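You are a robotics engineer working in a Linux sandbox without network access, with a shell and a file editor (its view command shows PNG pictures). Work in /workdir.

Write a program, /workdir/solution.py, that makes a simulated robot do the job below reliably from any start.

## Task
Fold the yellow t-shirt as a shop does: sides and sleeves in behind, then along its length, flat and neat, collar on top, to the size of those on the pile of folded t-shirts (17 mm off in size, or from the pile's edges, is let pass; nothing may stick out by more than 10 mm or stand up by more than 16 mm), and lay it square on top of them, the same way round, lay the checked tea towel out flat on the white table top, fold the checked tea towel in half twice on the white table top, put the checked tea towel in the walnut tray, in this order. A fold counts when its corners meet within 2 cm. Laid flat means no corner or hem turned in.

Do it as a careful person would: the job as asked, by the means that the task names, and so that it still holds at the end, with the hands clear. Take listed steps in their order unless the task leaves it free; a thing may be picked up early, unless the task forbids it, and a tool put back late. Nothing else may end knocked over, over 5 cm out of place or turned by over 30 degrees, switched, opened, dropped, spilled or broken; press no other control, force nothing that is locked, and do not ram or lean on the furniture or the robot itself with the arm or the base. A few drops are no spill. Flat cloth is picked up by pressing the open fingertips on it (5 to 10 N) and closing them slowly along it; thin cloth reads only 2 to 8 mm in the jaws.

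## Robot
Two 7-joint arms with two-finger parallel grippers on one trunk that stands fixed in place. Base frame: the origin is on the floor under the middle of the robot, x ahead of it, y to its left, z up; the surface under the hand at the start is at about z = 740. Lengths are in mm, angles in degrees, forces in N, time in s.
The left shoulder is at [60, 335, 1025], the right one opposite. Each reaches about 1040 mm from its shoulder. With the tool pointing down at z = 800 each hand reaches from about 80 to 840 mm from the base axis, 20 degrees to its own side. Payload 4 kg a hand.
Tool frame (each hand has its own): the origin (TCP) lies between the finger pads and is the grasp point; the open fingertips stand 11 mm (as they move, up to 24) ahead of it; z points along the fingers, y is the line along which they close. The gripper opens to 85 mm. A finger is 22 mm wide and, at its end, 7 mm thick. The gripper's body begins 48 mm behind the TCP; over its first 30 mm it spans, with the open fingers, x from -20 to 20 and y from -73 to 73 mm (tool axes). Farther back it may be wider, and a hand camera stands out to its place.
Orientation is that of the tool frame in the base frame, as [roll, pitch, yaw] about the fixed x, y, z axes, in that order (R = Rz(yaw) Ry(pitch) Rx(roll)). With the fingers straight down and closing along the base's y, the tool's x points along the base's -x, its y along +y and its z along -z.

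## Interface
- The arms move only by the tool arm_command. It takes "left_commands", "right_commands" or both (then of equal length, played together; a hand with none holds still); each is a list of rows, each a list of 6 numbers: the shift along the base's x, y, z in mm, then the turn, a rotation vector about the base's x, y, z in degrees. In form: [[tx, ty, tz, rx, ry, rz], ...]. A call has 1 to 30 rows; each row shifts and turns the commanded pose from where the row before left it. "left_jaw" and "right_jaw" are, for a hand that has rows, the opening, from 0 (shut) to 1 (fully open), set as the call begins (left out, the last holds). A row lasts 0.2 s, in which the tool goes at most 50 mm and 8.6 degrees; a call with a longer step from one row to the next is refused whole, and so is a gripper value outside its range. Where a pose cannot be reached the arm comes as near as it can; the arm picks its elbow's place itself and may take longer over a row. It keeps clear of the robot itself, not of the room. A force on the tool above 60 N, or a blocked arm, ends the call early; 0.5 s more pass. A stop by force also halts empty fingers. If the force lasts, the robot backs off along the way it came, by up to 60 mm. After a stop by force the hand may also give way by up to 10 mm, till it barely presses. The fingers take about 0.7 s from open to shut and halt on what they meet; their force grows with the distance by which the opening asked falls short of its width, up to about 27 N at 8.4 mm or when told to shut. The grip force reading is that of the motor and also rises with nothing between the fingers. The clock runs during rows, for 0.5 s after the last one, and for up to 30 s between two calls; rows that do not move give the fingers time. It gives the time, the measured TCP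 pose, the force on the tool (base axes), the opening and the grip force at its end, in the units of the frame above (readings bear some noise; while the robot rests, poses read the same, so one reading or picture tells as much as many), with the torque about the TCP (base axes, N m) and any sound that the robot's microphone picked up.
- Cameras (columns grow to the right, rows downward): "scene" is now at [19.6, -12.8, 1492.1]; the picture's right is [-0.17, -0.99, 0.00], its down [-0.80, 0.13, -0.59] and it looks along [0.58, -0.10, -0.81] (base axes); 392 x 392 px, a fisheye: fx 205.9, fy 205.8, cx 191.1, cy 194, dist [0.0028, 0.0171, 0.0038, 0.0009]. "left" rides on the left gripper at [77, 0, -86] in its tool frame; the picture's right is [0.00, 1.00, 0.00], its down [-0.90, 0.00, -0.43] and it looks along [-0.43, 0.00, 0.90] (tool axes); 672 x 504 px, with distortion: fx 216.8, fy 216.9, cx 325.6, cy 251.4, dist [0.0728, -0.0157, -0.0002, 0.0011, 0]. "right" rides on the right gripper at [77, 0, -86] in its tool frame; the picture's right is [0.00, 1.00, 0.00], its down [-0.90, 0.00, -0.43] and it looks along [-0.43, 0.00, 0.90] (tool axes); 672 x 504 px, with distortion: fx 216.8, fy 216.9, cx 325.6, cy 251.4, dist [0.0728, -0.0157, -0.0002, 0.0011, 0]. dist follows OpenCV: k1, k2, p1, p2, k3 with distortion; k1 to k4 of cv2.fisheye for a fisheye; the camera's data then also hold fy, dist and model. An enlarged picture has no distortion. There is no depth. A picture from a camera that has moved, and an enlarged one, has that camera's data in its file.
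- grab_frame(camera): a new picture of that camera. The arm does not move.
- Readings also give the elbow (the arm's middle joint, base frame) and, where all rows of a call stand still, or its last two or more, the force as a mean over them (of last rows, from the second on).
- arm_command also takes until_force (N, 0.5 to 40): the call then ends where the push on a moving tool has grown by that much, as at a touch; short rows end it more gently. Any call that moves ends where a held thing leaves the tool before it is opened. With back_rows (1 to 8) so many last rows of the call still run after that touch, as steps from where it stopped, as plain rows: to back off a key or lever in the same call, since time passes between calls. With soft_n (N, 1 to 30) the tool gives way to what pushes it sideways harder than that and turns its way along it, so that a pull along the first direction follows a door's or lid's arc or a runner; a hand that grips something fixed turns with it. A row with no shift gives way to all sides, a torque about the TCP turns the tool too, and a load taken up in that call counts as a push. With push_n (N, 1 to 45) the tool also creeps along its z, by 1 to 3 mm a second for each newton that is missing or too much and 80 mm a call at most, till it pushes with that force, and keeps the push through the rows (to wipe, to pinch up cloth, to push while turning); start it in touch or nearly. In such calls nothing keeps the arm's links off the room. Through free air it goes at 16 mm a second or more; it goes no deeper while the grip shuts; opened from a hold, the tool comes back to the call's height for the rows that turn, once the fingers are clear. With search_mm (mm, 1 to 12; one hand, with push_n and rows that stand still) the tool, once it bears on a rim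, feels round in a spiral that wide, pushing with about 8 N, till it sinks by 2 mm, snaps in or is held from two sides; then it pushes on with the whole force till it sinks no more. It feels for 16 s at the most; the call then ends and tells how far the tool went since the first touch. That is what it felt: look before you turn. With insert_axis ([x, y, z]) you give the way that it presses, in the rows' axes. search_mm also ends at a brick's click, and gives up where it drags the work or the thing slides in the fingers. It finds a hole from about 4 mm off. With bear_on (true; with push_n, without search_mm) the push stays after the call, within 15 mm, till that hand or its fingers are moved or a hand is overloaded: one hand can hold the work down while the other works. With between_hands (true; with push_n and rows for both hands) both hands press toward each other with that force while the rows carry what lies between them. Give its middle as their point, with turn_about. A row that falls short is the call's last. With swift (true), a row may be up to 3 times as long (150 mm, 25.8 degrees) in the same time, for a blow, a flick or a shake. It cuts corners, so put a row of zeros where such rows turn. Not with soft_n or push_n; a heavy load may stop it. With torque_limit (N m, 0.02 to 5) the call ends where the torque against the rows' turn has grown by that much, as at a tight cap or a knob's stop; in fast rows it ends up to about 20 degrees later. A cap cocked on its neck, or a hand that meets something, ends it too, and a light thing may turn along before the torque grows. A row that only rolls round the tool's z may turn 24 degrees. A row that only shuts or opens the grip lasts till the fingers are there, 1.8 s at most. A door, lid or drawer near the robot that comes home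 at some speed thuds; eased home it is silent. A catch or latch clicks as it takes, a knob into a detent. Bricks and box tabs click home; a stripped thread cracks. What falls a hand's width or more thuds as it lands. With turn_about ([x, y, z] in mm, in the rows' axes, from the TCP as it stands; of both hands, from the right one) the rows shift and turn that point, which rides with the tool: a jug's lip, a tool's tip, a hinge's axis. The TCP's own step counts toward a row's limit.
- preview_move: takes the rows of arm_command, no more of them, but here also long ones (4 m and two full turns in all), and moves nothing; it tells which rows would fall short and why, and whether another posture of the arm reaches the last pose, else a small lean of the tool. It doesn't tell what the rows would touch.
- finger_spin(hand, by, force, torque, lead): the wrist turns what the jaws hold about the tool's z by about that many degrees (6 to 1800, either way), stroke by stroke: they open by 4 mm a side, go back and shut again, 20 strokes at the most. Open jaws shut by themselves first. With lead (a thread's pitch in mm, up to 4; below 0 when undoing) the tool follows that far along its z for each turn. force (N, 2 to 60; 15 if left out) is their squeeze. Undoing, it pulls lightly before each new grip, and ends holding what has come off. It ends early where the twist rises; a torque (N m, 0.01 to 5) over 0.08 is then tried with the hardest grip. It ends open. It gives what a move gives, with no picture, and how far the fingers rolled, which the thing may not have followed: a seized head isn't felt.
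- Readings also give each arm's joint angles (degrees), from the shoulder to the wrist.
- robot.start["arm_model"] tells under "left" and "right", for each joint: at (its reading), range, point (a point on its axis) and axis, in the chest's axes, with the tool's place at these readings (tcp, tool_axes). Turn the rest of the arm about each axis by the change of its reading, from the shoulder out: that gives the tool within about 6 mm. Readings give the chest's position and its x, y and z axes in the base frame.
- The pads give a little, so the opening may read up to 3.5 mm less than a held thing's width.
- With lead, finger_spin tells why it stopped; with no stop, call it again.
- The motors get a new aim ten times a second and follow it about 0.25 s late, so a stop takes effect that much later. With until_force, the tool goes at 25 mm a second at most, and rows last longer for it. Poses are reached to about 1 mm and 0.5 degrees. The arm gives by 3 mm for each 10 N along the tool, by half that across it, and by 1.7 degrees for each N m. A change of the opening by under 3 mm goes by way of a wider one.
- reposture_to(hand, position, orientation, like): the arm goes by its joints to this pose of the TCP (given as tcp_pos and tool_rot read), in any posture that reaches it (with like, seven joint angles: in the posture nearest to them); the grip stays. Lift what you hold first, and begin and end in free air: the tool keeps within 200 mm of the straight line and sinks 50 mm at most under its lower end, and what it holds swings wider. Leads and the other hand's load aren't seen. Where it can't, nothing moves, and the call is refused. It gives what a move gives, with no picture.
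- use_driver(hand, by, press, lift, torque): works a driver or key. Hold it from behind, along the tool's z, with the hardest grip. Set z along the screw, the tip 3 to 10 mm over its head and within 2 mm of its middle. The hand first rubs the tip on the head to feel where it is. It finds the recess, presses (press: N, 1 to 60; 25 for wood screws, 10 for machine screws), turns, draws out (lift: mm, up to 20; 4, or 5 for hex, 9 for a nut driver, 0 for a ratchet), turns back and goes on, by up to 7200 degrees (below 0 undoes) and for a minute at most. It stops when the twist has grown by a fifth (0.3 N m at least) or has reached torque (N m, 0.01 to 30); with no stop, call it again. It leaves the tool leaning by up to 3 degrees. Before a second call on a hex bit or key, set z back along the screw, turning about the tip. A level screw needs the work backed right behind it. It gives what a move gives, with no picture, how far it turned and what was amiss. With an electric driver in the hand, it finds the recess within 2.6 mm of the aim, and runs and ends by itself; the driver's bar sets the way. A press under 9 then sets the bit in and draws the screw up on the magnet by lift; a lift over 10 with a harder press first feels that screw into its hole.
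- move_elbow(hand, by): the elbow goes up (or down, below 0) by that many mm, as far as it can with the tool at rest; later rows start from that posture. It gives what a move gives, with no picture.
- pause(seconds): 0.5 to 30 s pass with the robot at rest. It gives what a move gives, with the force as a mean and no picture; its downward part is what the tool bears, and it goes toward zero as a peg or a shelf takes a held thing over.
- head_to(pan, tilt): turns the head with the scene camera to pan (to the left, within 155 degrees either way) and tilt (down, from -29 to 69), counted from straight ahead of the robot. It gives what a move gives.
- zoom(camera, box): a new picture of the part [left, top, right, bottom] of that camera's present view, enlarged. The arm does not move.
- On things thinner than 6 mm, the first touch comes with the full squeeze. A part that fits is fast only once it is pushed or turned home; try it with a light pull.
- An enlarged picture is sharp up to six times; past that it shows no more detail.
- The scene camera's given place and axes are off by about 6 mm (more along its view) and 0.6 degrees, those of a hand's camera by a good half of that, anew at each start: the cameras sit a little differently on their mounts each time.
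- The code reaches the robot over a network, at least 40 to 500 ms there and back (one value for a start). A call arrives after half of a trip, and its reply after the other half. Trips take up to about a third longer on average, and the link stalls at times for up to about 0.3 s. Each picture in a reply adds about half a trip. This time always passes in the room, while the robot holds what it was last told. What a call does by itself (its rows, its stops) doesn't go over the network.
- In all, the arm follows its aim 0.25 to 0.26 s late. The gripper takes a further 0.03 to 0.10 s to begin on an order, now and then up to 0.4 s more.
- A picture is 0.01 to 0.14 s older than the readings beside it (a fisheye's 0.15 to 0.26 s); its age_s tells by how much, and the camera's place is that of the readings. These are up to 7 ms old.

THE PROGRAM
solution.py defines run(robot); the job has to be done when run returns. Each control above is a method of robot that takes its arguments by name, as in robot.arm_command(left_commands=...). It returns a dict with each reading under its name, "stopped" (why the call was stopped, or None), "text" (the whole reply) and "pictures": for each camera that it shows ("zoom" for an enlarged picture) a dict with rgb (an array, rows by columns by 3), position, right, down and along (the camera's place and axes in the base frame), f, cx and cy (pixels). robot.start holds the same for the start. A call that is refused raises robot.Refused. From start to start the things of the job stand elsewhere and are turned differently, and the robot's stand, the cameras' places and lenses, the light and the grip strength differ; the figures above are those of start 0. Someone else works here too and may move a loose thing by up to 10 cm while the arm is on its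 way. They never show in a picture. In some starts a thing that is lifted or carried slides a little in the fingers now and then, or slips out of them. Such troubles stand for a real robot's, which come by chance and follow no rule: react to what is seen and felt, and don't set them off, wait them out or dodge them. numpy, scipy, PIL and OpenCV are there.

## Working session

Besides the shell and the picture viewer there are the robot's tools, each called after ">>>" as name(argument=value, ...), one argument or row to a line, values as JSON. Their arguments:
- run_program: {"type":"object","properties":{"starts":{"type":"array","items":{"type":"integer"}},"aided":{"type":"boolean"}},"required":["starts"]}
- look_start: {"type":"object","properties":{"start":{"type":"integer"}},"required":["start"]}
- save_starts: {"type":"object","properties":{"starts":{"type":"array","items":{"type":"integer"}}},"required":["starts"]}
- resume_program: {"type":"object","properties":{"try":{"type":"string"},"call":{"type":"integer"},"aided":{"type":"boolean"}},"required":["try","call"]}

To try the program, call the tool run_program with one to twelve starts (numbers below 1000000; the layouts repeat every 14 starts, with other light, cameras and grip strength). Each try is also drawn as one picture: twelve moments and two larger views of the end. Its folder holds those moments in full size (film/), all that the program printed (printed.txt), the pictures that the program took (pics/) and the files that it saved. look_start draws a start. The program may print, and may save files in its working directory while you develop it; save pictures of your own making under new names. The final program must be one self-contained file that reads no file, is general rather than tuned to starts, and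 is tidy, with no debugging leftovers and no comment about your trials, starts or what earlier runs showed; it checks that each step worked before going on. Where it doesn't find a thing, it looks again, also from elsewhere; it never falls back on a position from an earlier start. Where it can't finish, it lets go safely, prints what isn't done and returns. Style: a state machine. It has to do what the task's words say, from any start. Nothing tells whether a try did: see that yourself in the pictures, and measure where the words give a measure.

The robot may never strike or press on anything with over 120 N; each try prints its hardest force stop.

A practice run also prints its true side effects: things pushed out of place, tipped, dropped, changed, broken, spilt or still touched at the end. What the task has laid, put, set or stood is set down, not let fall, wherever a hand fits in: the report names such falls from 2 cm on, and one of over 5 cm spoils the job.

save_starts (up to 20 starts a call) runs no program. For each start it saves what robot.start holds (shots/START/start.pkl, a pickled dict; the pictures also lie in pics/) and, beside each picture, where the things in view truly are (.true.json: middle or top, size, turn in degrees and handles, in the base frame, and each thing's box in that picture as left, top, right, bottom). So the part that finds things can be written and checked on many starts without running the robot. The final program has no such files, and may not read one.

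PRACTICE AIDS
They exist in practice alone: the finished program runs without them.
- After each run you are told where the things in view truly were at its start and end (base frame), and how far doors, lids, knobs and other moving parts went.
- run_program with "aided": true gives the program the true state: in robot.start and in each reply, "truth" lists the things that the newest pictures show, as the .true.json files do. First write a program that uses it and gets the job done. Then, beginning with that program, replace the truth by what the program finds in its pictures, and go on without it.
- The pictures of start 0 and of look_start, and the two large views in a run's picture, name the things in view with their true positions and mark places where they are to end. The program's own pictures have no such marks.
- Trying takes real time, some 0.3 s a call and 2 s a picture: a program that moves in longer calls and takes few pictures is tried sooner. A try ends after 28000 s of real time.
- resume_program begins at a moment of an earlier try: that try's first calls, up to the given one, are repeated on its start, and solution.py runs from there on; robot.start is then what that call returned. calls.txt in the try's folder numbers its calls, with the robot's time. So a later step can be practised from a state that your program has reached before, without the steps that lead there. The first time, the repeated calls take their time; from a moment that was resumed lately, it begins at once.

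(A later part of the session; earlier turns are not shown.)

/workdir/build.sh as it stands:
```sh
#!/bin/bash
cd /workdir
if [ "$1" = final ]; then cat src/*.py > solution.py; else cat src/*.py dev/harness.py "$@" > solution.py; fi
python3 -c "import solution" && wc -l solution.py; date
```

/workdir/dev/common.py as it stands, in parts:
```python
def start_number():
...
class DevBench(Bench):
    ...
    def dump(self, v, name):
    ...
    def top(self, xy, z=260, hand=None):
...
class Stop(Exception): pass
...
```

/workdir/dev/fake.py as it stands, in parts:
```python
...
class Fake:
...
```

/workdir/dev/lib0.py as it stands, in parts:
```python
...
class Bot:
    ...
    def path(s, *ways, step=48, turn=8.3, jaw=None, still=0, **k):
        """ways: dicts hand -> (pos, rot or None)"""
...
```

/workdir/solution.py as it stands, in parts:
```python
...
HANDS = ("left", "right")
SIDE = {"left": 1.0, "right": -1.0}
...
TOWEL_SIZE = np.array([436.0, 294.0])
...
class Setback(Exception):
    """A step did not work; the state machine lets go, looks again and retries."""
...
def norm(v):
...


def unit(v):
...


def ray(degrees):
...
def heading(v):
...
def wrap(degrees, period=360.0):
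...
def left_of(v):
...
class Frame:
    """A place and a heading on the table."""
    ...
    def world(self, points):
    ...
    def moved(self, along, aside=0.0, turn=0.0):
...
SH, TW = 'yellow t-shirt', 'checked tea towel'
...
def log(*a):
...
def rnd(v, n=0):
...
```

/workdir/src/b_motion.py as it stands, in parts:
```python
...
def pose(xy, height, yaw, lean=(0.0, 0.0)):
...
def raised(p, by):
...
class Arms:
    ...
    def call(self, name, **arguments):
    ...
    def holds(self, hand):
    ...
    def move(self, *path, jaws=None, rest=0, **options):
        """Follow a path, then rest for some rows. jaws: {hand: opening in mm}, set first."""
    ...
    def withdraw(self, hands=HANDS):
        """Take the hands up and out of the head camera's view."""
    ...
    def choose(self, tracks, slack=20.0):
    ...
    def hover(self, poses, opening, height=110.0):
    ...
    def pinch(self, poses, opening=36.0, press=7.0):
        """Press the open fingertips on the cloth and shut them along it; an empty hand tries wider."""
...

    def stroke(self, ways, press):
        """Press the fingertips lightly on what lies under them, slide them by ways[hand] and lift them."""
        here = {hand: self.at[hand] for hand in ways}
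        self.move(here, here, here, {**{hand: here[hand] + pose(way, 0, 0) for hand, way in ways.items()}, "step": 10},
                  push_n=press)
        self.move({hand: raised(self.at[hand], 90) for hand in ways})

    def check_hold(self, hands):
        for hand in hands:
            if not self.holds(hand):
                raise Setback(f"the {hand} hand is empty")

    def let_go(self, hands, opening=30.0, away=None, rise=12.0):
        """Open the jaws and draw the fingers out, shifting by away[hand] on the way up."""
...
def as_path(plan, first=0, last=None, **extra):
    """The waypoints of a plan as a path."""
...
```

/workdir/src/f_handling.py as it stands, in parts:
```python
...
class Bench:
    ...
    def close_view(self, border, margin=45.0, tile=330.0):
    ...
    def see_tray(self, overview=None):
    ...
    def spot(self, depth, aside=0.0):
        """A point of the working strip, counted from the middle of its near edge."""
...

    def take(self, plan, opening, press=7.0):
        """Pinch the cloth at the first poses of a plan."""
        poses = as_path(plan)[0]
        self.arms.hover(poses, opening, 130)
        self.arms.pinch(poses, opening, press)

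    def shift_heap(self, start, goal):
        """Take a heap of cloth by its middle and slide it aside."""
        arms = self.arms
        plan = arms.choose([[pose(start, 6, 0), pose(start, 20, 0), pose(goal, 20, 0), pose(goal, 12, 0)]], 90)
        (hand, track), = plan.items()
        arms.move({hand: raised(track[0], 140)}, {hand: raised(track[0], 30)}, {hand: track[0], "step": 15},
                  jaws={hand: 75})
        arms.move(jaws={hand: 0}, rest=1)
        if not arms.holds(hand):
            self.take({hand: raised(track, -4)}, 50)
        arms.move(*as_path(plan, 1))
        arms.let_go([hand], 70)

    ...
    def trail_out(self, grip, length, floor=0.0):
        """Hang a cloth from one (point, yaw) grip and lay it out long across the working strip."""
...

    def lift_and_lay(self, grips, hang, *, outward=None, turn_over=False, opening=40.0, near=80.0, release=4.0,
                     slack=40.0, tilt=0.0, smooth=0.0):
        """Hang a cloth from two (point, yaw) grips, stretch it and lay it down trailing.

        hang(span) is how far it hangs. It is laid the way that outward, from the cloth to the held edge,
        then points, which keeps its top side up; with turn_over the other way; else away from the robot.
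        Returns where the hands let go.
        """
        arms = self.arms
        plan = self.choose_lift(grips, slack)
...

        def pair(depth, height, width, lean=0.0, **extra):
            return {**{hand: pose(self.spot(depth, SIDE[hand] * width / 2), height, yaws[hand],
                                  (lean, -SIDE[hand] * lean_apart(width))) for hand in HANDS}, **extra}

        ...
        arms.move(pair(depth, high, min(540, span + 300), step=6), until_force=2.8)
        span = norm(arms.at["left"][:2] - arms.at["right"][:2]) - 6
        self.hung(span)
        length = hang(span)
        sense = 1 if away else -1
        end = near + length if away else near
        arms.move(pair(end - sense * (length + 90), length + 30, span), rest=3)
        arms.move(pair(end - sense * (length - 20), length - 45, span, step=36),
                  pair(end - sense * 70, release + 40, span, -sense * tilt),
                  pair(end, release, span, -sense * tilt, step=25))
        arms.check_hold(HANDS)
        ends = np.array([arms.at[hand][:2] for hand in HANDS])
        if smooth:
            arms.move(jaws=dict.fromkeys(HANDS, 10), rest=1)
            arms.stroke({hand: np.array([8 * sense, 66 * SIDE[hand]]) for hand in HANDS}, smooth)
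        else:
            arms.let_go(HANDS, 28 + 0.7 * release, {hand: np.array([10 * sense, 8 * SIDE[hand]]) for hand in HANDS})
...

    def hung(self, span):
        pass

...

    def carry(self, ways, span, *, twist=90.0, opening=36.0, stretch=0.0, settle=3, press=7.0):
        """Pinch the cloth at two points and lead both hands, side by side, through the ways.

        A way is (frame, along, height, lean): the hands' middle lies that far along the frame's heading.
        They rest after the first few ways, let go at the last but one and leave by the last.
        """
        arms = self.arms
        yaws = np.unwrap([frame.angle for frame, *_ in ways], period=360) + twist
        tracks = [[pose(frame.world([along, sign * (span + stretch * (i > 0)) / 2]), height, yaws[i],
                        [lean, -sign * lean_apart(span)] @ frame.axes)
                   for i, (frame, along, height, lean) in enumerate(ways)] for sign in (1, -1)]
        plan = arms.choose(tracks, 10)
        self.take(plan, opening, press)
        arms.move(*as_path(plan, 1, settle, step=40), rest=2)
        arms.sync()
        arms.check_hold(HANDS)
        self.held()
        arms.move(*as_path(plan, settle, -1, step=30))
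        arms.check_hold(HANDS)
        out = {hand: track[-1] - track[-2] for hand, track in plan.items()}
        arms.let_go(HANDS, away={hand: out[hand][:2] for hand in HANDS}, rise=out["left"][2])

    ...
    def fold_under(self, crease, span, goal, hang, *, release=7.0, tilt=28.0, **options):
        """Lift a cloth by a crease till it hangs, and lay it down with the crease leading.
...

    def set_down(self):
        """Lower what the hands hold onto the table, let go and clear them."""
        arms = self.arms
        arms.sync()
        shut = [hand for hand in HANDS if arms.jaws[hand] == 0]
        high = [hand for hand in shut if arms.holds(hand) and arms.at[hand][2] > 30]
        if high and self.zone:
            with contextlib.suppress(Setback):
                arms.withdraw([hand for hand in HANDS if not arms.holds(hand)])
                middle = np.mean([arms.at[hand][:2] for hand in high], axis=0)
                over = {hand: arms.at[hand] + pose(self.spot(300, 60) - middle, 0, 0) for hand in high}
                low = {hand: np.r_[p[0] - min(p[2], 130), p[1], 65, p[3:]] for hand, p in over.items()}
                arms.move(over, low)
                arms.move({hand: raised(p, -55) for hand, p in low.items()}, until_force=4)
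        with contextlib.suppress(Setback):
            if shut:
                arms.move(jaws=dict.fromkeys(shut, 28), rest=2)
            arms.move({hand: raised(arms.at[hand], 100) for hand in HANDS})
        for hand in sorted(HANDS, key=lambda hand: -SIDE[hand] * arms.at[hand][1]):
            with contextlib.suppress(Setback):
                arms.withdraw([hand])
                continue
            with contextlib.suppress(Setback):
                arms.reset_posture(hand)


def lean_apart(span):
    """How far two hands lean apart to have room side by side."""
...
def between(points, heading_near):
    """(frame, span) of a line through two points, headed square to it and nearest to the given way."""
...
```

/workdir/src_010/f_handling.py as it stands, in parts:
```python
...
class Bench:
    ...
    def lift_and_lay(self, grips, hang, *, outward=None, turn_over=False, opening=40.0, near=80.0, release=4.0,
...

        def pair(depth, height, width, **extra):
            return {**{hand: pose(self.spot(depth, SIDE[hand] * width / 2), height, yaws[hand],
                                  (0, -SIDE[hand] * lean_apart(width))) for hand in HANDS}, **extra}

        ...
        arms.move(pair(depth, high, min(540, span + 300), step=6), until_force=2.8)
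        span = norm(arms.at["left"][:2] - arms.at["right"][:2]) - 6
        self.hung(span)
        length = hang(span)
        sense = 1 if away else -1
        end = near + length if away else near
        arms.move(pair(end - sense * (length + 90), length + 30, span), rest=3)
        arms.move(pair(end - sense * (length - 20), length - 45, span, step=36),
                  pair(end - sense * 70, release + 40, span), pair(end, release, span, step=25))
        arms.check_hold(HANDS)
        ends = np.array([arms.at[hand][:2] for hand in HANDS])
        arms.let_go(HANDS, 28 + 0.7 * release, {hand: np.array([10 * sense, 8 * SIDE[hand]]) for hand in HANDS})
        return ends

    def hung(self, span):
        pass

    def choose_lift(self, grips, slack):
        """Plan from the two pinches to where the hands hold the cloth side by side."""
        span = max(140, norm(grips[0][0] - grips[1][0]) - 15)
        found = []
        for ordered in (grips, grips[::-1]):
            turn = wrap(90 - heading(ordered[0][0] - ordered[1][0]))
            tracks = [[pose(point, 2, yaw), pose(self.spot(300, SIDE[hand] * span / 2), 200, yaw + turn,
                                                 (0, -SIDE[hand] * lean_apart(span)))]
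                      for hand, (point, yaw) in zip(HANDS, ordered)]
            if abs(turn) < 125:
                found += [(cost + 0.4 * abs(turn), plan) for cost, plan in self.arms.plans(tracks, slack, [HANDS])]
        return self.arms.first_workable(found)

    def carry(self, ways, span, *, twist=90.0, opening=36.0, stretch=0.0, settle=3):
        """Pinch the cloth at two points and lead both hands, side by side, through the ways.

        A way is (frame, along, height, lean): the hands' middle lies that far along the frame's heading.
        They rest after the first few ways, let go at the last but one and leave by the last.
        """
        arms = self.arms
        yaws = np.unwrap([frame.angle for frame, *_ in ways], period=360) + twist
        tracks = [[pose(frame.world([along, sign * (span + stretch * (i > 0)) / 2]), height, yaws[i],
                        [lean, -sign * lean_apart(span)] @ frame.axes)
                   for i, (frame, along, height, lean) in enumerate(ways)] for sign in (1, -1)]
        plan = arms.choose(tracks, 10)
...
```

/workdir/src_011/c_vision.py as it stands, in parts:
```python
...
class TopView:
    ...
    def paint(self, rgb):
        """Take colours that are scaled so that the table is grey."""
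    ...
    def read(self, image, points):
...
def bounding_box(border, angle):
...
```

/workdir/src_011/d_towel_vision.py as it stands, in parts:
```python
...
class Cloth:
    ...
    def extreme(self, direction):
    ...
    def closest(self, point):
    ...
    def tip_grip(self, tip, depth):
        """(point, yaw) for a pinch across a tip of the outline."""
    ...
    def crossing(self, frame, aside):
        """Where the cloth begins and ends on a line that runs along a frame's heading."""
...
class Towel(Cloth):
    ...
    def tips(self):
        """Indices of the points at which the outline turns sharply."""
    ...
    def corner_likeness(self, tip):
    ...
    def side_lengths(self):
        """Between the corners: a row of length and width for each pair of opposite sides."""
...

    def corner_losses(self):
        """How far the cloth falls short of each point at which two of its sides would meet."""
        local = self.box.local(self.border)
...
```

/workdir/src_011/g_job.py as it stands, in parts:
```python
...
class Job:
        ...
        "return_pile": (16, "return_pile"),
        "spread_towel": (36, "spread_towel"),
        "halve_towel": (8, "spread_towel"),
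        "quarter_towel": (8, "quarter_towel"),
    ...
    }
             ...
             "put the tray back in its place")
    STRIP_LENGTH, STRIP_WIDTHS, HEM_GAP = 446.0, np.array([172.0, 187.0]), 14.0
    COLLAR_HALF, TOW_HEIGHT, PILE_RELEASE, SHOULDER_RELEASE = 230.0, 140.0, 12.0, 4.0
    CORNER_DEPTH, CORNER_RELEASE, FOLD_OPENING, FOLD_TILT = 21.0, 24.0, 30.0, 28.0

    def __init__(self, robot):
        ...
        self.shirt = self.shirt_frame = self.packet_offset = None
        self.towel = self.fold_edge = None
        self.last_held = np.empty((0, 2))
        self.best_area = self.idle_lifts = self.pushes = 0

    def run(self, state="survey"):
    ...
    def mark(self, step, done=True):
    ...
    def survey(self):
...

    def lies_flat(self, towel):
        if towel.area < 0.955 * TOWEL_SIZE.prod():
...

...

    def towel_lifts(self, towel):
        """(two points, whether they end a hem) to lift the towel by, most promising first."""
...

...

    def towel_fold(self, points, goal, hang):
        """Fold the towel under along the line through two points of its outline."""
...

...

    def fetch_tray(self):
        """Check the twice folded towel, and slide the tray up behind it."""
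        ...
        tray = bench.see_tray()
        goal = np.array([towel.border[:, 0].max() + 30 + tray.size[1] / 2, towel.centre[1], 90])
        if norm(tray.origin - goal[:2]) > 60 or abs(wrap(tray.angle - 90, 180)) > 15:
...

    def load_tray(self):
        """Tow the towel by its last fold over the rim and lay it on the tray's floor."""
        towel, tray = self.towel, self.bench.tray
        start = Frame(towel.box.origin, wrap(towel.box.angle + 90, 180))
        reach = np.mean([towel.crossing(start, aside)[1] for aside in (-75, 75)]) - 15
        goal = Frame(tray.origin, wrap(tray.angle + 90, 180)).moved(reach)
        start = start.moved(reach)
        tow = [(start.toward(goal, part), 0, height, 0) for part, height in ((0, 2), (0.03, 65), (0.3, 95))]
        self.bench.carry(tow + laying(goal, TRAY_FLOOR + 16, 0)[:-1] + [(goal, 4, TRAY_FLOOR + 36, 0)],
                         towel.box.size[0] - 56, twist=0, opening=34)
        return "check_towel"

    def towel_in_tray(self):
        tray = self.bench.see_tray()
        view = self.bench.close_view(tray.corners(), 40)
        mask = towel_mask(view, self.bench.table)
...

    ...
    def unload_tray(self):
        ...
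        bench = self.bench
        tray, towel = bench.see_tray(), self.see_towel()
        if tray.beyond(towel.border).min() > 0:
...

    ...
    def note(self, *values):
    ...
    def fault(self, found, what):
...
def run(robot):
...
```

View /workdir/viz/m.jpg

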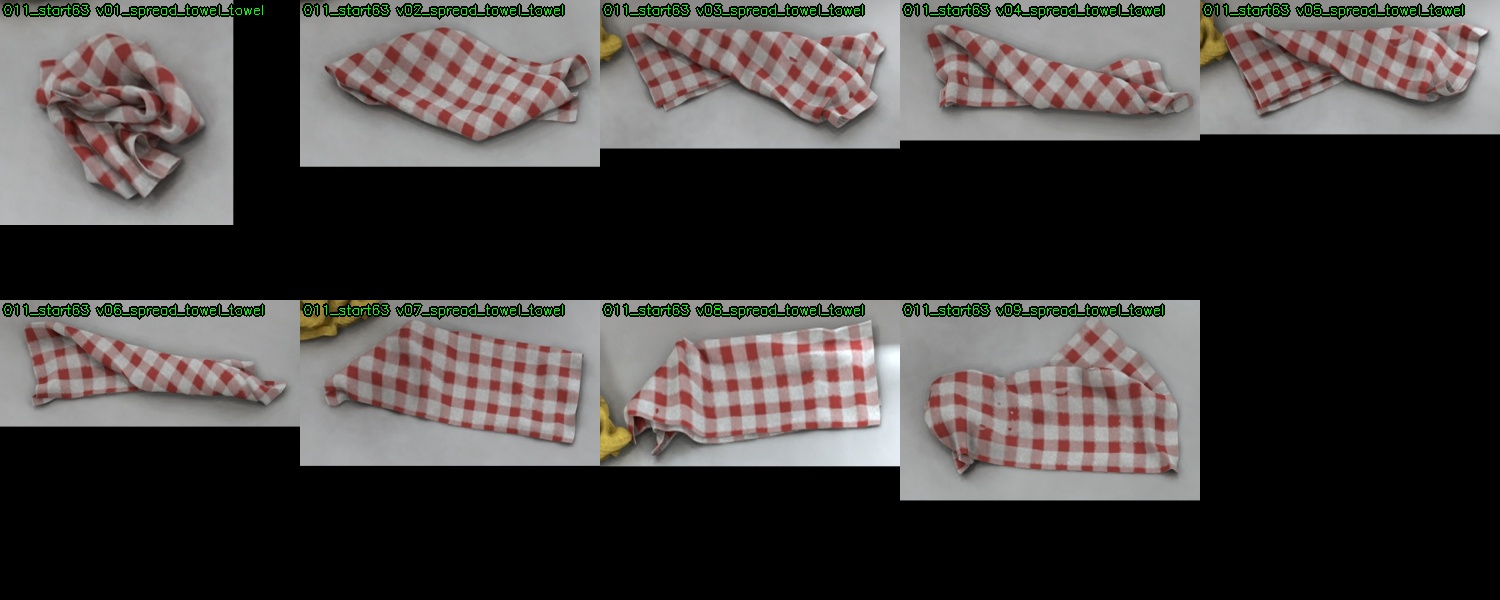

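```bash
cd /workdir; python3 - <<'E'
import re
def sub(s, a, b, new):
    i=s.index(a); j=s.index(b,i); return s[:i]+new+s[j:]
p='src/b_motion.py'; s=open(p).read()
s=sub(s,'    def stroke(self','    def check_hold','''    def slide(self, ways, press):
        """Press the fingertips lightly on what lies under them and slide them by ways[hand]."""
        here = {hand: self.at[hand] for hand in ways}
        there = {hand: here[hand] + pose(way, 0, 0) for hand, way in ways.items()}
        self.move(*[here] * 4, {**there, "step": 10}, push_n=press)

''')
open(p,'w').write(s)

p='src/f_handling.py'; s=open(p).read()
s=sub(s,'    def take(self','    def shift_heap','''    def take(self, plan, opening, press=True):
        """Pinch the cloth at the first poses of a plan; a fold that bulges up needs no pressing."""
        arms, poses = self.arms, as_path(plan)[0]
        arms.hover(poses, opening, 130)
        if press:
            return arms.pinch(poses, opening)
        arms.move({hand: raised(p, 14) for hand, p in poses.items()}, poses, rest=1)
        arms.move(jaws=dict.fromkeys(poses, 0), rest=2)
        missed = {hand: raised(p, 2 - p[2]) for hand, p in poses.items() if not arms.holds(hand)}
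        if missed:
            arms.hover(missed, opening, 30)
            arms.pinch(missed, opening)

''')
s=s.replace('''release=4.0,
                     slack=40.0, tilt=0.0, smooth=0.0):''','''release=4.0,
                     slack=40.0):''')
s=s.replace('''def pair(depth, height, width, lean=0.0, **extra):''','''def pair(depth, height, width, **extra):''').replace("(lean, -SIDE[hand] * lean_apart(width))","(0, -SIDE[hand] * lean_apart(width))")
s=sub(s,"                  pair(end - sense * 70, release + 40, span, -sense","    def hung",'''                  pair(end - sense * 70, release + 40, span), pair(end, release, span, step=25))
        arms.check_hold(HANDS)
        ends = np.array([arms.at[hand][:2] for hand in HANDS])
        arms.let_go(HANDS, 28 + 0.7 * release, {hand: np.array([10 * sense, 8 * SIDE[hand]]) for hand in HANDS})
        return ends

    def touch(self, starts, ways):
        """Set the shut fingertips on two points, broadside to the ways they are to slide; gives the plan."""
        plan = self.arms.choose([[pose(start, 3, heading(way) + 90), pose(start + way, 3, heading(way) + 90)]
                                 for start, way in zip(starts, ways)], 30)
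        self.arms.move(*({hand: raised(track[0], by) for hand, track in plan.items()} for by in (90, 14, 0)),
                       jaws=dict.fromkeys(HANDS, 0))
        return plan

    def stroke_out(self, starts, ways, press=2.0):
        """Stroke a cloth outward from two points, each hand in turn holding it down for the other."""
        arms = self.arms
        plan = self.touch(starts, ways)
        for hand, other in (HANDS, HANDS[::-1]):
            start, end = plan[hand]
            arms.slide({hand: (end - start)[:2], other: (0, 0)}, press)
            if hand == HANDS[0]:
                arms.move({hand: raised(end, 28)}, {hand: raised(start, 28)}, {hand: start, "step": 15})
        arms.move({hand: raised(arms.at[hand], 90) for hand in HANDS})

    def tug(self, starts, ways, press=3.0):
        """Press on two points of a cloth and draw them along the table."""
        arms = self.arms
        plan = self.touch(starts, ways)
        arms.slide({hand: (end - start)[:2] for hand, (start, end) in plan.items()}, press)
        arms.move({hand: raised(arms.at[hand], 90) for hand in HANDS})

''')
s=s.replace("settle=3, press=7.0):","settle=3, press=True):")
s=s.replace('''    def set_down(self):''','''    def fold_over(self, starts, ends):
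        """Take an end that overhangs the table's edge from both sides, and turn it over onto ends[hand]."""
        arms = self.arms

        def at(part, height, roll, **extra):
            lean = [5 * (1 - part), 45 + 30 * np.sin(np.radians(roll))]
            return {**{hand: pose(starts[hand] + part * (ends[hand] - starts[hand]), height, SIDE[hand] * roll,
                                  np.multiply(lean, [1, -SIDE[hand]])) for hand in HANDS}, **extra}

        arc = [at(*way, step=25) for way in
               ((0.04, 18, 15), (0.2, 58, 50), (0.5, 118, 90), (0.8, 78, 125), (0.95, 32, 160), (1, 8, 180))]
        arms.move(at(0, 110, 0), at(0, 30, 0), jaws=dict.fromkeys(HANDS, 72))
        if arms.move(at(0, -6, 0, step=5), until_force=6)["stopped"] and arms.at["left"][2] > 0:
            raise Setback("the fingers do not get past the table's edge")
        arms.move(jaws=dict.fromkeys(HANDS, 0), rest=2)
        arms.check_hold(HANDS)
        arms.move(*arc)
        arms.check_hold(HANDS)
        arms.let_go(HANDS, 18, {hand: np.array([0, 35 * SIDE[hand]]) for hand in HANDS})

    def set_down(self):''')
open(p,'w').write(s)

p='src/d_towel_vision.py'; s=open(p).read()
s=s.replace('''    def corner_losses(self):''','''    def skew(self):
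        """By how much the first diagonal is longer than the second."""
        return -np.diff(norm(self.corners[:2] - self.corners[2:]))[0]

    def corner_losses(self):''')
open(p,'w').write(s)

p='src/g_job.py'; s=open(p).read()
s=s.replace('''        "spread_towel": (36, "spread_towel"),
''','''        "spread_towel": (90, "spread_towel"),
        "lift_towel": (40, "spread_towel"),
        "smooth_towel": (30, "spread_towel"),
        "square_towel": (30, "spread_towel"),
''')
s=s.replace("np.array([172.0, 187.0])","np.array([174.0, 187.0])").replace("230.0, 140.0, 12.0, 4.0","230.0, 105.0, 18.0, 4.0")
s=s.replace("    CORNER_DEPTH, CORNER_RELEASE, FOLD_OPENING, FOLD_TILT = 21.0, 24.0, 30.0, 28.0\n","    OVERHANG, EDGE_GRIP, GRAB = 21.0, 19.0, (9, 8, 36)\n")
s=s.replace("self.best_area = self.idle_lifts = self.pushes = 0","self.best_area = self.idle_lifts = self.pushes = self.strokes = self.tugs = 0").replace("self.towel = self.fold_edge = None","self.towel = None")
s=sub(s,'    def lies_flat','    def towel_lifts','''    def lies_open(self, towel, least_area, shortfall, corner_loss):
        return (towel.area > least_area * TOWEL_SIZE.prod() and (TOWEL_SIZE - towel.side_lengths()).max() < shortfall
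                and towel.corner_losses().max() < corner_loss)

    def spread_towel(self):
        """Choose what the towel needs next to lie flat and square."""
        towel = self.see_towel()
        flat = self.lies_open(towel, 0.95, 20, 9)
        self.mark(2, flat)
        if not self.lies_open(towel, 0.9, 50, 24):
            return "lift_towel"
        if self.strokes == 0:
            return "smooth_towel"
        if abs(towel.skew()) > 12 and self.tugs < 2:
            return "square_towel"
        if flat and abs(towel.skew()) < 18:
            return "halve_towel"
        return "smooth_towel" if self.strokes < 2 and not flat else "lift_towel"

    def lift_towel(self):
        """Lift the towel by a hem if one shows, else by two tips, else by one, and lay it down trailing."""
        towel = self.towel
        nearly = towel.area > 0.88 * TOWEL_SIZE.prod()
        self.idle_lifts = 0 if nearly or towel.area > 1.05 * self.best_area else self.idle_lifts + 1
        self.best_area = max(self.best_area, towel.area)
        self.strokes = self.tugs = 0
        for ends, is_hem in self.towel_lifts(towel) if self.idle_lifts < 3 else ():
            with contextlib.suppress(OutOfReach):
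                self.note("lift", is_hem, ends)
                self.last_held = self.bench.lift_and_lay(
                    self.towel_grips(towel, ends, is_hem), lambda span: np.interp(span, [270, 370, 470], [435, 310, 270]),
                    outward=np.mean(ends, axis=0) - towel.centre, opening=38, near=90, release=24,
                    slack=16 if is_hem else 50)
                return "spread_towel"
        tip = max(towel.tips(), default=0,
                  key=lambda i: towel.corner_likeness(i) + norm(towel.border[i] - towel.centre) / 300
                  - max(0, towel.border[i][0] - 780) / 150)
        self.note("trail", towel.border[tip])
        self.last_held, self.best_area, self.idle_lifts = np.empty((0, 2)), 0, 0
        self.bench.trail_out(towel.tip_grip(towel.border[tip], 20), 470)
        return "spread_towel"

    def towel_grips(self, towel, ends, is_hem):
        if not is_hem:
            return [towel.tip_grip(end, 21) for end in ends]
        along = unit(ends[1] - ends[0])
        return [(end + 19 * sign * along + 13 * left_of(along), heading(along) + 90) for end, sign in zip(ends, (1, -1))]

''')
s=sub(s,'    def towel_fold','    def fetch_tray','''    def smooth_towel(self):
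        """Stroke along the long hems out over the corners; the second time along those that fall short."""
        towel = self.towel
        self.strokes += 1
        shortfalls = (0.985 * TOWEL_SIZE - towel.side_lengths()).ravel()
        for hem in (0, 2) if self.strokes == 1 else np.flatnonzero(shortfalls >= min(8, shortfalls.max())):
            ends = towel.corners[[hem, (hem + 1) % 4]]
            out = unit(ends - ends[::-1])
            inward = left_of(out[1])
            starts = np.array([towel.closest(point) for point in ends - (50 if hem % 2 else 62) * out]) + 13 * inward
            with contextlib.suppress(OutOfReach):
                self.note("stroke", hem)
                self.bench.stroke_out(starts, ends + 22 * out + 8 * inward - starts)
            if self.strokes > 1:
                self.arms.withdraw()
        return "spread_towel"

    def square_towel(self):
        """Draw the two blunt corners of a skewed towel apart."""
        towel = self.towel
        self.tugs += 1
        blunt = towel.corners[int(towel.skew() > 0)::2]
        out = unit(blunt - blunt[::-1])
        self.bench.tug(blunt - 35 * out, (1 + abs(towel.skew()) / 4) * out)
        return "spread_towel"

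    def halve_towel(self):
        """Hang the towel from its middle and lay it down doubled, one end over the table's edge."""
        bench, towel = self.bench, self.towel
        self.best_area = 0
        corners = towel.corners
        middle = Frame(corners.mean(axis=0), heading([1, -1, -1, 1] @ corners) + 90)
        crease, span = between(middle.world(np.c_[towel.crossing(middle, 0), [0, 0]]), -90)
        goal = Frame((bench.spot(span / 2 - self.OVERHANG)[0], 45), -90)
        bench.fold_under(crease, span - 32, goal, TOWEL_SIZE[0] / 2, release=6, opening=34)
        return "quarter_towel"

    def is_folded(self, towel, size):
        """Whether the layers lie on each other: a corner that missed would make the outline larger."""
        excess = bounding_box(towel.border, towel.box.angle).size - size
        self.note("folded?", towel.box.size - size, excess, towel.side_lengths() - size, towel.corner_losses())
        return not self.fault(excess.max() > 16 or (towel.side_lengths() - size).min() < -22, "towel fold")

    def quarter_towel(self):
        """Turn the overhanging end over onto the far one, corners onto corners."""
        towel = self.see_towel(4)
        if not self.is_folded(towel, TOWEL_SIZE[::-1] / [1, 2]):
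            return "spread_towel"
        near, far = (np.array([towel.extreme(ray(way * SIDE[hand])) for hand in HANDS]) for way in (135, 45))
        starts = np.c_[[self.bench.spot(-self.EDGE_GRIP)[0]] * 2, near[:, 1] + [-20, 20]]
        beyond = starts[:, 0] - near[:, 0]
        self.note("beyond", beyond)
        if self.fault(beyond.min() < -6 or beyond.max() > 14, "overhang"):
            return "spread_towel"
        ends = np.c_[far[:, 0] - beyond - 1, starts[:, 1] + far[0, 1] - near[0, 1] + [0, 2]]
        self.bench.fold_over(dict(zip(HANDS, starts)), dict(zip(HANDS, ends)))
        return "fetch_tray"

''')
s=sub(s,'    def load_tray','        view = self.bench.close_view(tray.corners(), 40)','''    def load_tray(self):
        """Hang the towel from its last fold and lay it on the tray's floor."""
        towel, tray = self.towel, self.bench.tray
        start, goal = (Frame(box.origin, 180 + wrap(box.angle + 90, 180)) for box in (towel.box, tray))
        reach = np.mean([towel.crossing(start, aside)[1] for aside in (-75, 75)]) - self.GRAB[0]
        start, goal = start.moved(reach), goal.moved(reach - 12)
        ways = [(start, 0, self.GRAB[1], 0), (start, -35, 75, 0), (start, -105, 185, 0), (goal, -155, 185, 0),
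                (goal, -118, 135, 0), (goal, -55, 65, 0), (goal, 0, 20, -15), (goal, 4, 45, -15)]
        self.bench.carry(ways, towel.box.size[0] - 44, opening=self.GRAB[2], stretch=-4, settle=4, press=False)
        return "check_towel"

    def towel_in_tray(self):
        self.arms.withdraw()
        tray = self.bench.tray
''')
s=s.replace("towel.border[:, 0].max() + 30 +","towel.border[:, 0].max() + 24 +").replace("tray, towel = bench.see_tray(), self.see_towel()","tray, towel = bench.tray, self.see_towel()")
open(p,'w').write(s)
E
grep -n "near + TABLE_DEPTH\|+ 14" src/c_vision.py
cat >> dev/common.py <<'E'
class TowelJob(DevJob):
    LENIENT = ('packet', 'towel in the tray')
    def see_towel(self, th=2.0):
        t = super().see_towel(th); self.res(t); return t
    def res(self, t=None):
        T = self.arms.robot.truth[TW]; c = np.array(T['own_corners']) - [0, 0, 740]; st = self.bench.state
        head = ['RES', st[:7], 'p%d' % self.bench.k, 'c%d' % self.arms.robot.n, T['lies_open'], 'top', round(T['top_z'] - 740)]
        if st == 'spread_towel':
            more = []
            if t.area > 0.85 * TOWEL_SIZE.prod(): more = ['sides', rnd(norm(c - np.roll(c, -1, 0)) - [294, 436, 294, 436]), 'z', rnd(c[:, 2]), 'D', round(norm(c[0] - c[2]) - norm(c[1] - c[3])), 'vis', round(100 * t.area / TOWEL_SIZE.prod()), rnd((t.side_lengths() - TOWEL_SIZE).ravel()), rnd(t.corner_losses()), 'D', round(t.skew())]
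            log(*head, *more)
        elif st == 'quarter_towel': log(*head, rnd(c[0] - c[3]), rnd(c[1] - c[2]), 'x', rnd(np.sort(c[:, 0])))
        else: log(*head, 'rel', rnd(c - np.r_[c.mean(0)[:2], 0]), 'MAX', round(norm(c[:, None] - c).max()), 'mean', rnd(c.mean(0)[:2]))
    def towel_in_tray(self):
        r = super().towel_in_tray(); B = self.bench; B.dump(B.close_view(B.tray.corners(), 40), 'towel'); self.res(); return r
E
cat > dev/e10.py <<'E'
class J(TowelJob):
    REAL_LIMIT = 1700
    def square_towel(self):
        if self.mode == 0: return super().square_towel()
        t = self.towel; self.tugs += 1; c = t.corners; hem = 0 if c[:2, 0].sum() < c[2:, 0].sum() else 2
        ends = c[[hem, hem + 1]]; out = unit(ends - ends[::-1]); inward = left_of(out[1])
        if self.mode == 1: self.bench.tug(ends - 40 * out + 14 * inward, np.array([out[1] * t.skew() / 1.66 * 1.2] * 2))
        else:
            b = c[int(t.skew() > 0)::2]; o = unit(b - b[::-1]); d = np.sign(o @ out[1])[:, None] * out[1]
            self.bench.tug(b - 25 * o - 110 * d, (1 + abs(t.skew()) / 3.3) * d)
        return 'spread_towel'
    def check_towel(self):
        super().check_towel(); self.bench.top(self.bench.tray.origin, 170); raise Stop('end')
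STARTS = [97, 100, 105, 109, 111, 114, 119, 123, 125, 128, 133, 137]
def exp(robot):
    s = start_number(); j = J(robot); k = STARTS.index(s) if s in STARTS else 0
    j.mode = k % 3; j.GRAB = [(9, 8, 36), (9, 11, 36), (4, 6, 28), (15, 8, 44)][k % 4]
    log('VARIANT', j.mode, j.GRAB)
    j.survey(); j.packet_offset = (1, 0, 0); j.run('park_tray')
E
./build.sh dev/common.py dev/e10.py; python3 -c "print([s%14 for s in [97, 100, 105, 109, 111, 114, 119, 123, 125, 128, 133, 137]])"
cat > dev/fake5.py <<'E'
# dry run of towel experiments with recorded views
import sys, os, cv2, time, glob, pickle, numpy as np
sys.path.insert(0, '/workdir/dev'); from fake import Fake; from fake4 import YC, PILE, TRAY
def go(n):
    d = f'/tmp/fake_start{n}'; os.system(f'rm -rf {d}; mkdir {d}'); os.chdir(d)
    g = {'__name__': 'sol'}; exec(compile(open('/workdir/solution.py').read(), '/workdir/solution.py', 'exec'), g)
    Box = g['Box']; D = g['DevBench']; D.held = D.top = D.calibrate = D.dump = lambda *a: None; L = n % 14; p = PILE[L]
    W = dict(pile=Box(p[:2], p[2] + 90, (223, 182)), tray=Box((850, -300), 90, (270, 194)), i=-1); out = []
    def overview(B): B.arms.withdraw(); B.table = Box((697, YC[L]), 0, (690, 1190)); B.cloth_borders = {}; return 1
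    D.overview = overview; g['find_pile'] = lambda *a: W['pile']; g['find_tray'] = lambda *a: W['tray']
    def load(B, f):
        d = pickle.load(open(glob.glob(f'/workdir/runs/{f}*.pkl')[0], 'rb')); rgb = d['rgb'].astype(np.float32)
        v = g['TopView'](d['high'] - (np.array(rgb.shape[:2]) - 0.5) * d['mm'], d['high'], d['mm'], 0, d['camera']); v.paint(rgb); B.arms.robot.truth[g['TW']] = d['truth']; return v
    D.close_view = lambda B, *a: load(B, '015_start67/v17')
    def look(B, name):
        B.arms.withdraw(); W['i'] += 1
        v = load(B, {'quarter_towel': '015_start67/v03', 'fetch_tray': '015_start67/v10'}.get(B.state) or ['011_start67/v01', '011_start67/v04', '011_start67/v05', '011_start67/v05', '010_start51/v23', '011_start86/v04', '011_start67/v07', '011_start67/v07'][W['i'] % 8])
        return v, g['towel_mask'](v, B.table)
    D.look = look
    def slide(B, goals): W['tray'] = Box(goals[0][:2], goals[0][2], B.tray.size)
    D.slide_tray = slide; fw = g['Arms'].first_workable
    def first(s, plans): out.append('%.0f' % min([c for c, _ in plans] or [-1])); return fw(s, plans)
    g['Arms'].first_workable = first
    f = Fake(n); g['run'](f); print(n, 'sim %.0f' % f.t, ' '.join(out)); os.system('grep -A22 Traceback log.txt | tail -3; grep -E "^(STATE|NOTE|SETB|FAULT)" log.txt | sed "s/ call.*//; s/STATE//" | tr "\\n" " "')
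for n in map(int, sys.argv[1:]): go(n)
E
python3 dev/fake5.py 97 100 105
```

```text
220:    near = np.median(np.where(white, xs, np.inf).min(axis=0)[white.any(axis=0)]) + 14
223:    return Box((near + TABLE_DEPTH / 2, (left + right) / 2), 0, (TABLE_DEPTH, left - right))
1983 solution.py
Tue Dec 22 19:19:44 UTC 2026
[13, 2, 7, 11, 13, 2, 7, 11, 13, 2, 7, 11]
 survey  park_tray  spread_towel  lift_towel NOTE trail [559, 548]  spread_towel  smooth_towel NOTE stroke 0 NOTE stroke 2  spread_towel  square_towel  spread_towel  square_towel  spread_towel  smooth_towel NOTE stroke 0 NOTE stroke 1 NOTE stroke 3  spread_towel  lift_towel NOTE lift True [[689, -80], [682, 345]]  spread_towel  smooth_towel NOTE stroke 0 NOTE stroke 2  spread_towel  square_towel  spread_towel  lift_towel NOTE trail [559, 548]  spread_towel  smooth_towel NOTE stroke 0 NOTE stroke 2  spread_towel  square_towel  spread_towel  square_towel  spread_towel  smooth_towel NOTE stroke 0 NOTE stroke 1 NOTE stroke 3  spread_towel  lift_towel NOTE lift True [[689, -80], [682, 345]]  spread_towel  smooth_towel NOTE stroke 0 NOTE stroke 2  spread_towel  square_towel  spread_towel  lift_towel NOTE trail [559, 548]  spread_towel  smooth_towel NOTE stroke 0 NOTE stroke 2  spread_towel  square_towel  spread_towel  square_towel  spread_towel  smooth_towel NOTE stroke 0 NOTE stroke 1 NOTE stroke 3  spread_towel  lift_towel NOTE lift True [[689, -80], [682, 345]]  spread_towel  smooth_towel NOTE stroke 0 NOTE stroke 2  spread_towel  square_towel  spread_towel  lift_towel NOTE trail [559, 548]  spread_towel  smooth_towel NOTE stroke 0 NOTE stroke 2  spread_towel  square_towel  spread_towel  square_towel  spread_towel  smooth_towel NOTE stroke 0 NOTE stroke 1 NOTE stroke 3  spread_towel  lift_towel NOTE lift True [[689, -80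], [682, 345]]  spread_towel  smooth_towel NOTE stroke 0 NOTE stroke 2  spread_towel  square_towel  spread_towel  lift_towel NOTE trail [559, 548]  spread_towel  smooth_towel NOTE stroke 0 NOTE stroke 2  spread_towel  square_towel  spread_towel  square_towel  spread_towel  smooth_towel NOTE stroke 0 NOTE stroke 1 NOTE stroke 3  spread_towel  lift_towel NOTE lift True [[689, -80], [682, 345]]  spread_towel  smooth_towel NOTE stroke 0 NOTE stroke 2  spread_towel  square_towel  spread_towel  lift_towel NOTE trail [559, 548]  spread_towel  smooth_towel NOTE stroke 0 NOTE stroke 2  spread_towel  square_towel  spread_towel  square_towel  spread_towel  smooth_towel NOTE stroke 0 NOTE stroke 1 NOTE stroke 3  spread_towel  lift_towel NOTE lift True [[689, -80], [682, 345]]  spread_towel  smooth_towel NOTE stroke 0 NOTE stroke 2  spread_towel  square_towel  spread_towel  lift_towel NOTE trail [559, 548]  spread_towel  smooth_towel NOTE stroke 0 NOTE stroke 2  spread_towel  square_towel  spread_towel  square_towel  spread_towel  smooth_towel NOTE stroke 0 NOTE stroke 1 NOTE stroke 3  spread_towel  lift_towel NOTE lift True [[689, -80], [682, 345]]  spread_towel  smooth_towel NOTE stroke 0 NOTE stroke 2  spread_towel  square_towel  spread_towel  lift_towel NOTE trail [559, 548]  spread_towel  smooth_towel NOTE stroke 0 NOTE stroke 2  spread_towel  square_towel  spread_towel  square_towel  spread_towel  smooth_towel NOTE stroke 0 NOTE stroke 1 NOTE stroke 3  spread_towel  lift_towel NOTE lift True [[689, -80], [682, 345]]  spread_towel  smooth_towel NOTE stroke 0 NOTE stroke 2  spread_towel  square_towel  spread_towel  lift_towel NOTE trail [559, 548]  spread_towel  smooth_towel NOTE stroke 0 NOTE stroke 2  spread_towel  square_towel  spread_towel  square_towel  spread_towel  smooth_towel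 NOTE stroke 0 NOTE stroke 1 NOTE stroke 3  spread_towel  lift_towel NOTE lift True [[689, -80], [682, 345]]  spread_towel  smooth_towel NOTE stroke 0 NOTE stroke 2  spread_towel  square_towel  spread_towel  lift_towel NOTE trail [559, 548]  spread_towel  smooth_towel NOTE stroke 0 NOTE stroke 2  spread_towel  square_towel  spread_towel  square_towel  spread_towel  smooth_towel NOTE stroke 0 NOTE stroke 1 NOTE stroke 3  spread_towel  lift_towel NOTE lift True [[689, -80], [682, 345]]  spread_towel  smooth_towel NOTE stroke 0 NOTE stroke 2  spread_towel  square_towel  spread_towel  lift_towel NOTE trail [559, 548]  spread_towel  survey  park_tray  spread_towel  lift_towel NOTE trail [559, 548]  spread_towel  smooth_towel NOTE stroke 0 NOTE stroke 2  spread_towel  square_towel  spread_towel  square_towel  spread_towel  smooth_towel NOTE stroke 0 NOTE stroke 1 NOTE stroke 3  spread_towel  lift_towel NOTE lift True [[689, -80], [682, 345]]  spread_towel  smooth_towel NOTE stroke 0 NOTE stroke 2  spread_towel  square_towel  spread_towel  lift_towel NOTE trail [559, 548]  spread_towel  smooth_towel NOTE stroke 0 NOTE stroke 2  spread_towel  square_towel  spread_towel  square_towel  spread_towel  smooth_towel NOTE stroke 0 NOTE stroke 1 NOTE stroke 3  spread_towel  lift_towel NOTE lift True [[689, -80], [682, 345]]  spread_towel  smooth_towel NOTE stroke 0 NOTE stroke 2  spread_towel  square_towel  spread_towel  lift_towel NOTE trail [559, 548]  spread_towel  smooth_towel NOTE stroke 0 NOTE stroke 2  spread_towel  square_towel  spread_towel  square_towel  spread_towel  smooth_towel NOTE stroke 0 NOTE stroke 1 NOTE stroke 3  spread_towel  lift_towel NOTE lift True [[689, -80], [682, 345]]  spread_towel  smooth_towel NOTE stroke 0 NOTE stroke 2  spread_towel  square_towel  spread_towel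  lift_towel NOTE trail [559, 548]  spread_towel  smooth_towel NOTE stroke 0 NOTE stroke 2  spread_towel  square_towel  spread_towel  square_towel  spread_towel  smooth_towel NOTE stroke 0 NOTE stroke 1 NOTE stroke 3  spread_towel  lift_towel NOTE lift True [[689, -80], [682, 345]]  spread_towel  smooth_towel NOTE stroke 0 NOTE stroke 2  spread_towel  square_towel  spread_towel  lift_towel NOTE trail [559, 548]  spread_towel  smooth_towel NOTE stroke 0 NOTE stroke 2  spread_towel  square_towel  spread_towel  square_towel  spread_towel  smooth_towel NOTE stroke 0 NOTE stroke 1 NOTE stroke 3  spread_towel  lift_towel NOTE lift True [[689, -80], [682, 345]]  spread_towel  smooth_towel NOTE stroke 0 NOTE stroke 2  spread_towel  square_towel  spread_towel  lift_towel NOTE trail [559, 548]  spread_towel  smooth_towel NOTE stroke 0 NOTE stroke 2  spread_towel  square_towel  spread_towel  square_towel  spread_towel  smooth_towel NOTE stroke 0 NOTE stroke 1 NOTE stroke 3  spread_towel  lift_towel NOTE lift True [[689, -80], [682, 345]]  spread_towel  smooth_towel NOTE stroke 0 NOTE stroke 2  spread_towel  square_towel  spread_towel  lift_towel NOTE trail [559, 548]  spread_towel  smooth_towel NOTE stroke 0 NOTE stroke 2  spread_towel  square_towel  spread_towel  square_towel  spread_towel  smooth_towel NOTE stroke 0 NOTE stroke 1 NOTE stroke 3  spread_towel  lift_towel NOTE lift True [[689, -80], [682, 345]]  spread_towel  smooth_towel NOTE stroke 0 NOTE stroke 2  spread_towel  square_towel  spread_towel  lift_towel NOTE trail [559, 548]  spread_towel  smooth_towel NOTE stroke 0 NOTE stroke 2  spread_towel  square_towel  spread_towel  square_towel  spread_towel  smooth_towel NOTE stroke 0 NOTE stroke 1 NOTE stroke 3  spread_towel  lift_towel NOTE lift True [[689, -80], [682, 345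]]  spread_towel  smooth_towel NOTE stroke 0 NOTE stroke 2  spread_towel  square_towel  spread_towel  lift_towel NOTE trail [559, 548]  spread_towel  smooth_towel NOTE stroke 0 NOTE stroke 2  spread_towel  square_towel  spread_towel  square_towel  spread_towel  smooth_towel NOTE stroke 0 NOTE stroke 1 NOTE stroke 3  spread_towel  lift_towel NOTE lift True [[689, -80], [682, 345]]  spread_towel  smooth_towel NOTE stroke 0 NOTE stroke 2  spread_towel  square_towel  spread_towel  lift_towel NOTE trail [559, 548]  spread_towel  smooth_towel NOTE stroke 0 NOTE stroke 2  spread_towel  square_towel  spread_towel  square_towel  spread_towel  smooth_towel NOTE stroke 0 NOTE stroke 1 NOTE stroke 3  spread_towel  lift_towel NOTE lift True [[689, -80], [682, 345]]  spread_towel  smooth_towel NOTE stroke 0 NOTE stroke 2  spread_towel  square_towel  spread_towel  lift_towel NOTE trail [559, 548]  spread_towel  survey  park_tray  spread_towel  lift_towel NOTE trail [559, 548]  spread_towel  smooth_towel NOTE stroke 0 NOTE stroke 2  spread_towel  square_towel  spread_towel  square_towel  spread_towel  smooth_towel NOTE stroke 0 NOTE stroke 1 NOTE stroke 3  spread_towel  lift_towel NOTE lift True [[689, -80], [682, 345]]  spread_towel  smooth_towel NOTE stroke 0 NOTE stroke 2  spread_towel  square_towel  spread_towel  lift_towel NOTE trail [559, 548]  spread_towel  smooth_towel NOTE stroke 0 NOTE stroke 2  spread_towel  square_towel  spread_towel  square_towel  spread_towel  smooth_towel NOTE stroke 0 NOTE stroke 1 NOTE stroke 3  spread_towel  lift_towel NOTE lift True [[689, -80], [682, 345]]  spread_towel  smooth_towel NOTE stroke 0 NOTE stroke 2  spread_towel  square_towel  spread_towel  lift_towel NOTE trail [559, 548]  spread_towel  smooth_towel NOTE stroke 0 NOTE stroke 2  spread_towel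  square_towel  spread_towel  square_towel  spread_towel  smooth_towel NOTE stroke 0 NOTE stroke 1 NOTE stroke 3  spread_towel  lift_towel NOTE lift True [[689, -80], [682, 345]]  spread_towel  smooth_towel NOTE stroke 0 NOTE stroke 2  spread_towel  square_towel  spread_towel  lift_towel NOTE trail [559, 548]  spread_towel  smooth_towel NOTE stroke 0 NOTE stroke 2  spread_towel  square_towel  spread_towel  square_towel  spread_towel  smooth_towel NOTE stroke 0 NOTE stroke 1 NOTE stroke 3  spread_towel  lift_towel NOTE lift True [[689, -80], [682, 345]]  spread_towel  smooth_towel NOTE stroke 0 NOTE stroke 2  spread_towel  square_towel  spread_towel  lift_towel NOTE trail [559, 548]  spread_towel  smooth_towel NOTE stroke 0 NOTE stroke 2  spread_towel  square_towel  spread_towel  square_towel  spread_towel  smooth_towel NOTE stroke 0 NOTE stroke 1 NOTE stroke 3  spread_towel  lift_towel NOTE lift True [[689, -80], [682, 345]]  spread_towel  smooth_towel NOTE stroke 0 NOTE stroke 2  spread_towel  square_towel  spread_towel  lift_towel NOTE trail [559, 548]  spread_towel  smooth_towel NOTE stroke 0 NOTE stroke 2  spread_towel  square_towel  spread_towel  square_towel  spread_towel  smooth_towel NOTE stroke 0 NOTE stroke 1 NOTE stroke 3  spread_towel  lift_towel NOTE lift True [[689, -80], [682, 345]]  spread_towel  smooth_towel NOTE stroke 0 NOTE stroke 2  spread_towel  square_towel  spread_towel  lift_towel NOTE trail [559, 548]  spread_towel  smooth_towel NOTE stroke 0 NOTE stroke 2  spread_towel  square_towel  spread_towel  square_towel  spread_towel  smooth_towel NOTE stroke 0 NOTE stroke 1 NOTE stroke 3  spread_towel  lift_towel NOTE lift True [[689, -80], [682, 345]]  spread_towel  smooth_towel NOTE stroke 0 NOTE stroke 2  spread_towel  square_towel  spread_towel  lift_towel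 NOTE trail [559, 548]  spread_towel  smooth_towel NOTE stroke 0 NOTE stroke 2  spread_towel  square_towel  spread_towel  square_towel  spread_towel  smooth_towel NOTE stroke 0 NOTE stroke 1 NOTE stroke 3  spread_towel  lift_towel NOTE lift True [[689, -80], [682, 345]]  spread_towel  smooth_towel NOTE stroke 0 NOTE stroke 2  spread_towel  square_towel  spread_towel  lift_towel NOTE trail [559, 548]  spread_towel  smooth_towel NOTE stroke 0 NOTE stroke 2  spread_towel  square_towel  spread_towel  square_towel  spread_towel  smooth_towel NOTE stroke 0 NOTE stroke 1 NOTE stroke 3  spread_towel  lift_towel NOTE lift True [[689, -80], [682, 345]]  spread_towel  smooth_towel NOTE stroke 0 NOTE stroke 2  spread_towel  square_towel  spread_towel  lift_towel NOTE trail [559, 548]  spread_towel  smooth_towel NOTE stroke 0 NOTE stroke 2  spread_towel  square_towel  spread_towel  square_towel  spread_towel  smooth_towel NOTE stroke 0 NOTE stroke 1 NOTE stroke 3  spread_towel  lift_towel NOTE lift True [[689, -80], [682, 345]]  spread_towel  smooth_towel NOTE stroke 0 NOTE stroke 2  spread_towel  square_towel  spread_towel  lift_towel NOTE trail [559, 548]  spread_towel Giving up in smooth_towel.
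Not done: fold the t-shirt and lay it on the pile; put the pile back in its place; lay the tea towel out flat; fold the tea towel in half twice; put the tea towel in the tray; put the tray back in its place
97 sim 2025 0 4 59 48 58 58 33 53 14 2 34 39 7 4 59 48 58 58 33 53 14 2 34 39 7 4 59 48 58 58 33 53 14 2 34 39 7 4 59 48 58 58 33 53 14 2 34 39 7 4 59 48 58 58 33 53 14 2 34 39 7 4 59 48 58 58 33 53 14 2 34 39 7 4 59 48 58 58 33 53 14 2 34 39 7 4 59 48 58 58 33 53 14 2 34 39 7 4 59 48 58 58 33 53 14 2 34 39 7 4 59 48 58 58 33 53 14 2 34 39 7 4
Giving up in smooth_towel.
Not done: fold the t-shirt and lay it on the pile; put the pile back in its place; lay the tea towel out flat; fold the tea towel in half twice; put the tea towel in the tray; put the tray back in its place
100 sim 2048 0 4 59 48 59 59 33 53 14 2 34 39 47 4 59 48 59 59 33 53 14 2 34 39 47 4 59 48 59 59 33 53 14 2 34 39 47 4 59 48 59 59 33 53 14 2 34 39 47 4 59 48 59 59 33 53 14 2 34 39 47 4 59 48 59 59 33 53 14 2 34 39 47 4 59 48 59 59 33 53 14 2 34 39 47 4 59 48 59 59 33 53 14 2 34 39 47 4 59 48 59 59 33 53 14 2 34 39 47 4 59 48 59 59 33 53 14 2 34 39 47 4
Giving up in smooth_towel.
Not done: fold the t-shirt and lay it on the pile; put the pile back in its place; lay the tea towel out flat; fold the tea towel in half twice; put the tea towel in the tray; put the tray back in its place
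105 sim 2005 0 4 59 48 38 38 33 53 14 2 34 39 7 4 59 48 38 38 33 53 14 2 34 39 7 4 59 48 38 38 33 53 14 2 34 39 7 4 59 48 38 38 33 53 14 2 34 39 7 4 59 48 38 38 33 53 14 2 34 39 7 4 59 48 38 38 33 53 14 2 34 39 7 4 59 48 38 38 33 53 14 2 34 39 7 4 59 48 38 38 33 53 14 2 34 39 7 4 59 48 38 38 33 53 14 2 34 39 7 4 59 48 38 38 33 53 14 2 34 39 7 4
```

```bash
cd /workdir; sed -i "s/            if self.strokes > 1:/            if abs(out[0, 0]) > 0.5:/" src/g_job.py; sed -i "s/\['011_start67\/v01', '011_start67\/v04', '011_start67\/v05', '011_start67\/v05', '010_start51\/v23', '011_start86\/v04', '011_start67\/v07', '011_start67\/v07'\]\[W\['i'\] % 8\]/['011_start67\/v05', '011_start67\/v05', '011_start67\/v07'][min(2, W['i'])]/; s/| tr \"\\\\\\\\n\" \" \"')/| head -30 | tr \"\\\\\\\\n\" \" \"')/; s/' '.join(out))/' '.join(out[:30]))/" dev/fake5.py; tail -3 dev/fake5.py | cut -c1-400; ./build.sh dev/common.py dev/e10.py; python3 dev/fake5.py 97 | cut -c1-900
```

```text
    g['Arms'].first_workable = first
    f = Fake(n); g['run'](f); print(n, 'sim %.0f' % f.t, ' '.join(out[:30])); os.system('grep -A22 Traceback log.txt | tail -3; grep -E "^(STATE|NOTE|SETB|FAULT)" log.txt | sed "s/ call.*//; s/STATE//" | head -30 | tr "\\n" " "')
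for n in map(int, sys.argv[1:]): go(n)
1983 solution.py
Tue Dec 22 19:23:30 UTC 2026
                                                                        ^^^^^^^^^^^^^^^^^
sol.Stop: end

 survey  park_tray  spread_towel  smooth_towel NOTE stroke 0 NOTE stroke 2  spread_towel  square_towel  spread_towel  square_towel  spread_towel  halve_towel  quarter_towel NOTE folded? [-4, -2] [3, 1] [[-2, -5], [-2, -8]] [-2, -2, 2, 6] NOTE beyond [1, 3]  fetch_tray NOTE folded? [-3, -7] [3, -4] [[1, -13], [-7, -18]] [0, 4, 5, 3]  load_tray  check_towel NOTE in tray? -12 [4, 2] sol.Stop: end
97 sim 139 0 60 48 58 7 11 15
```

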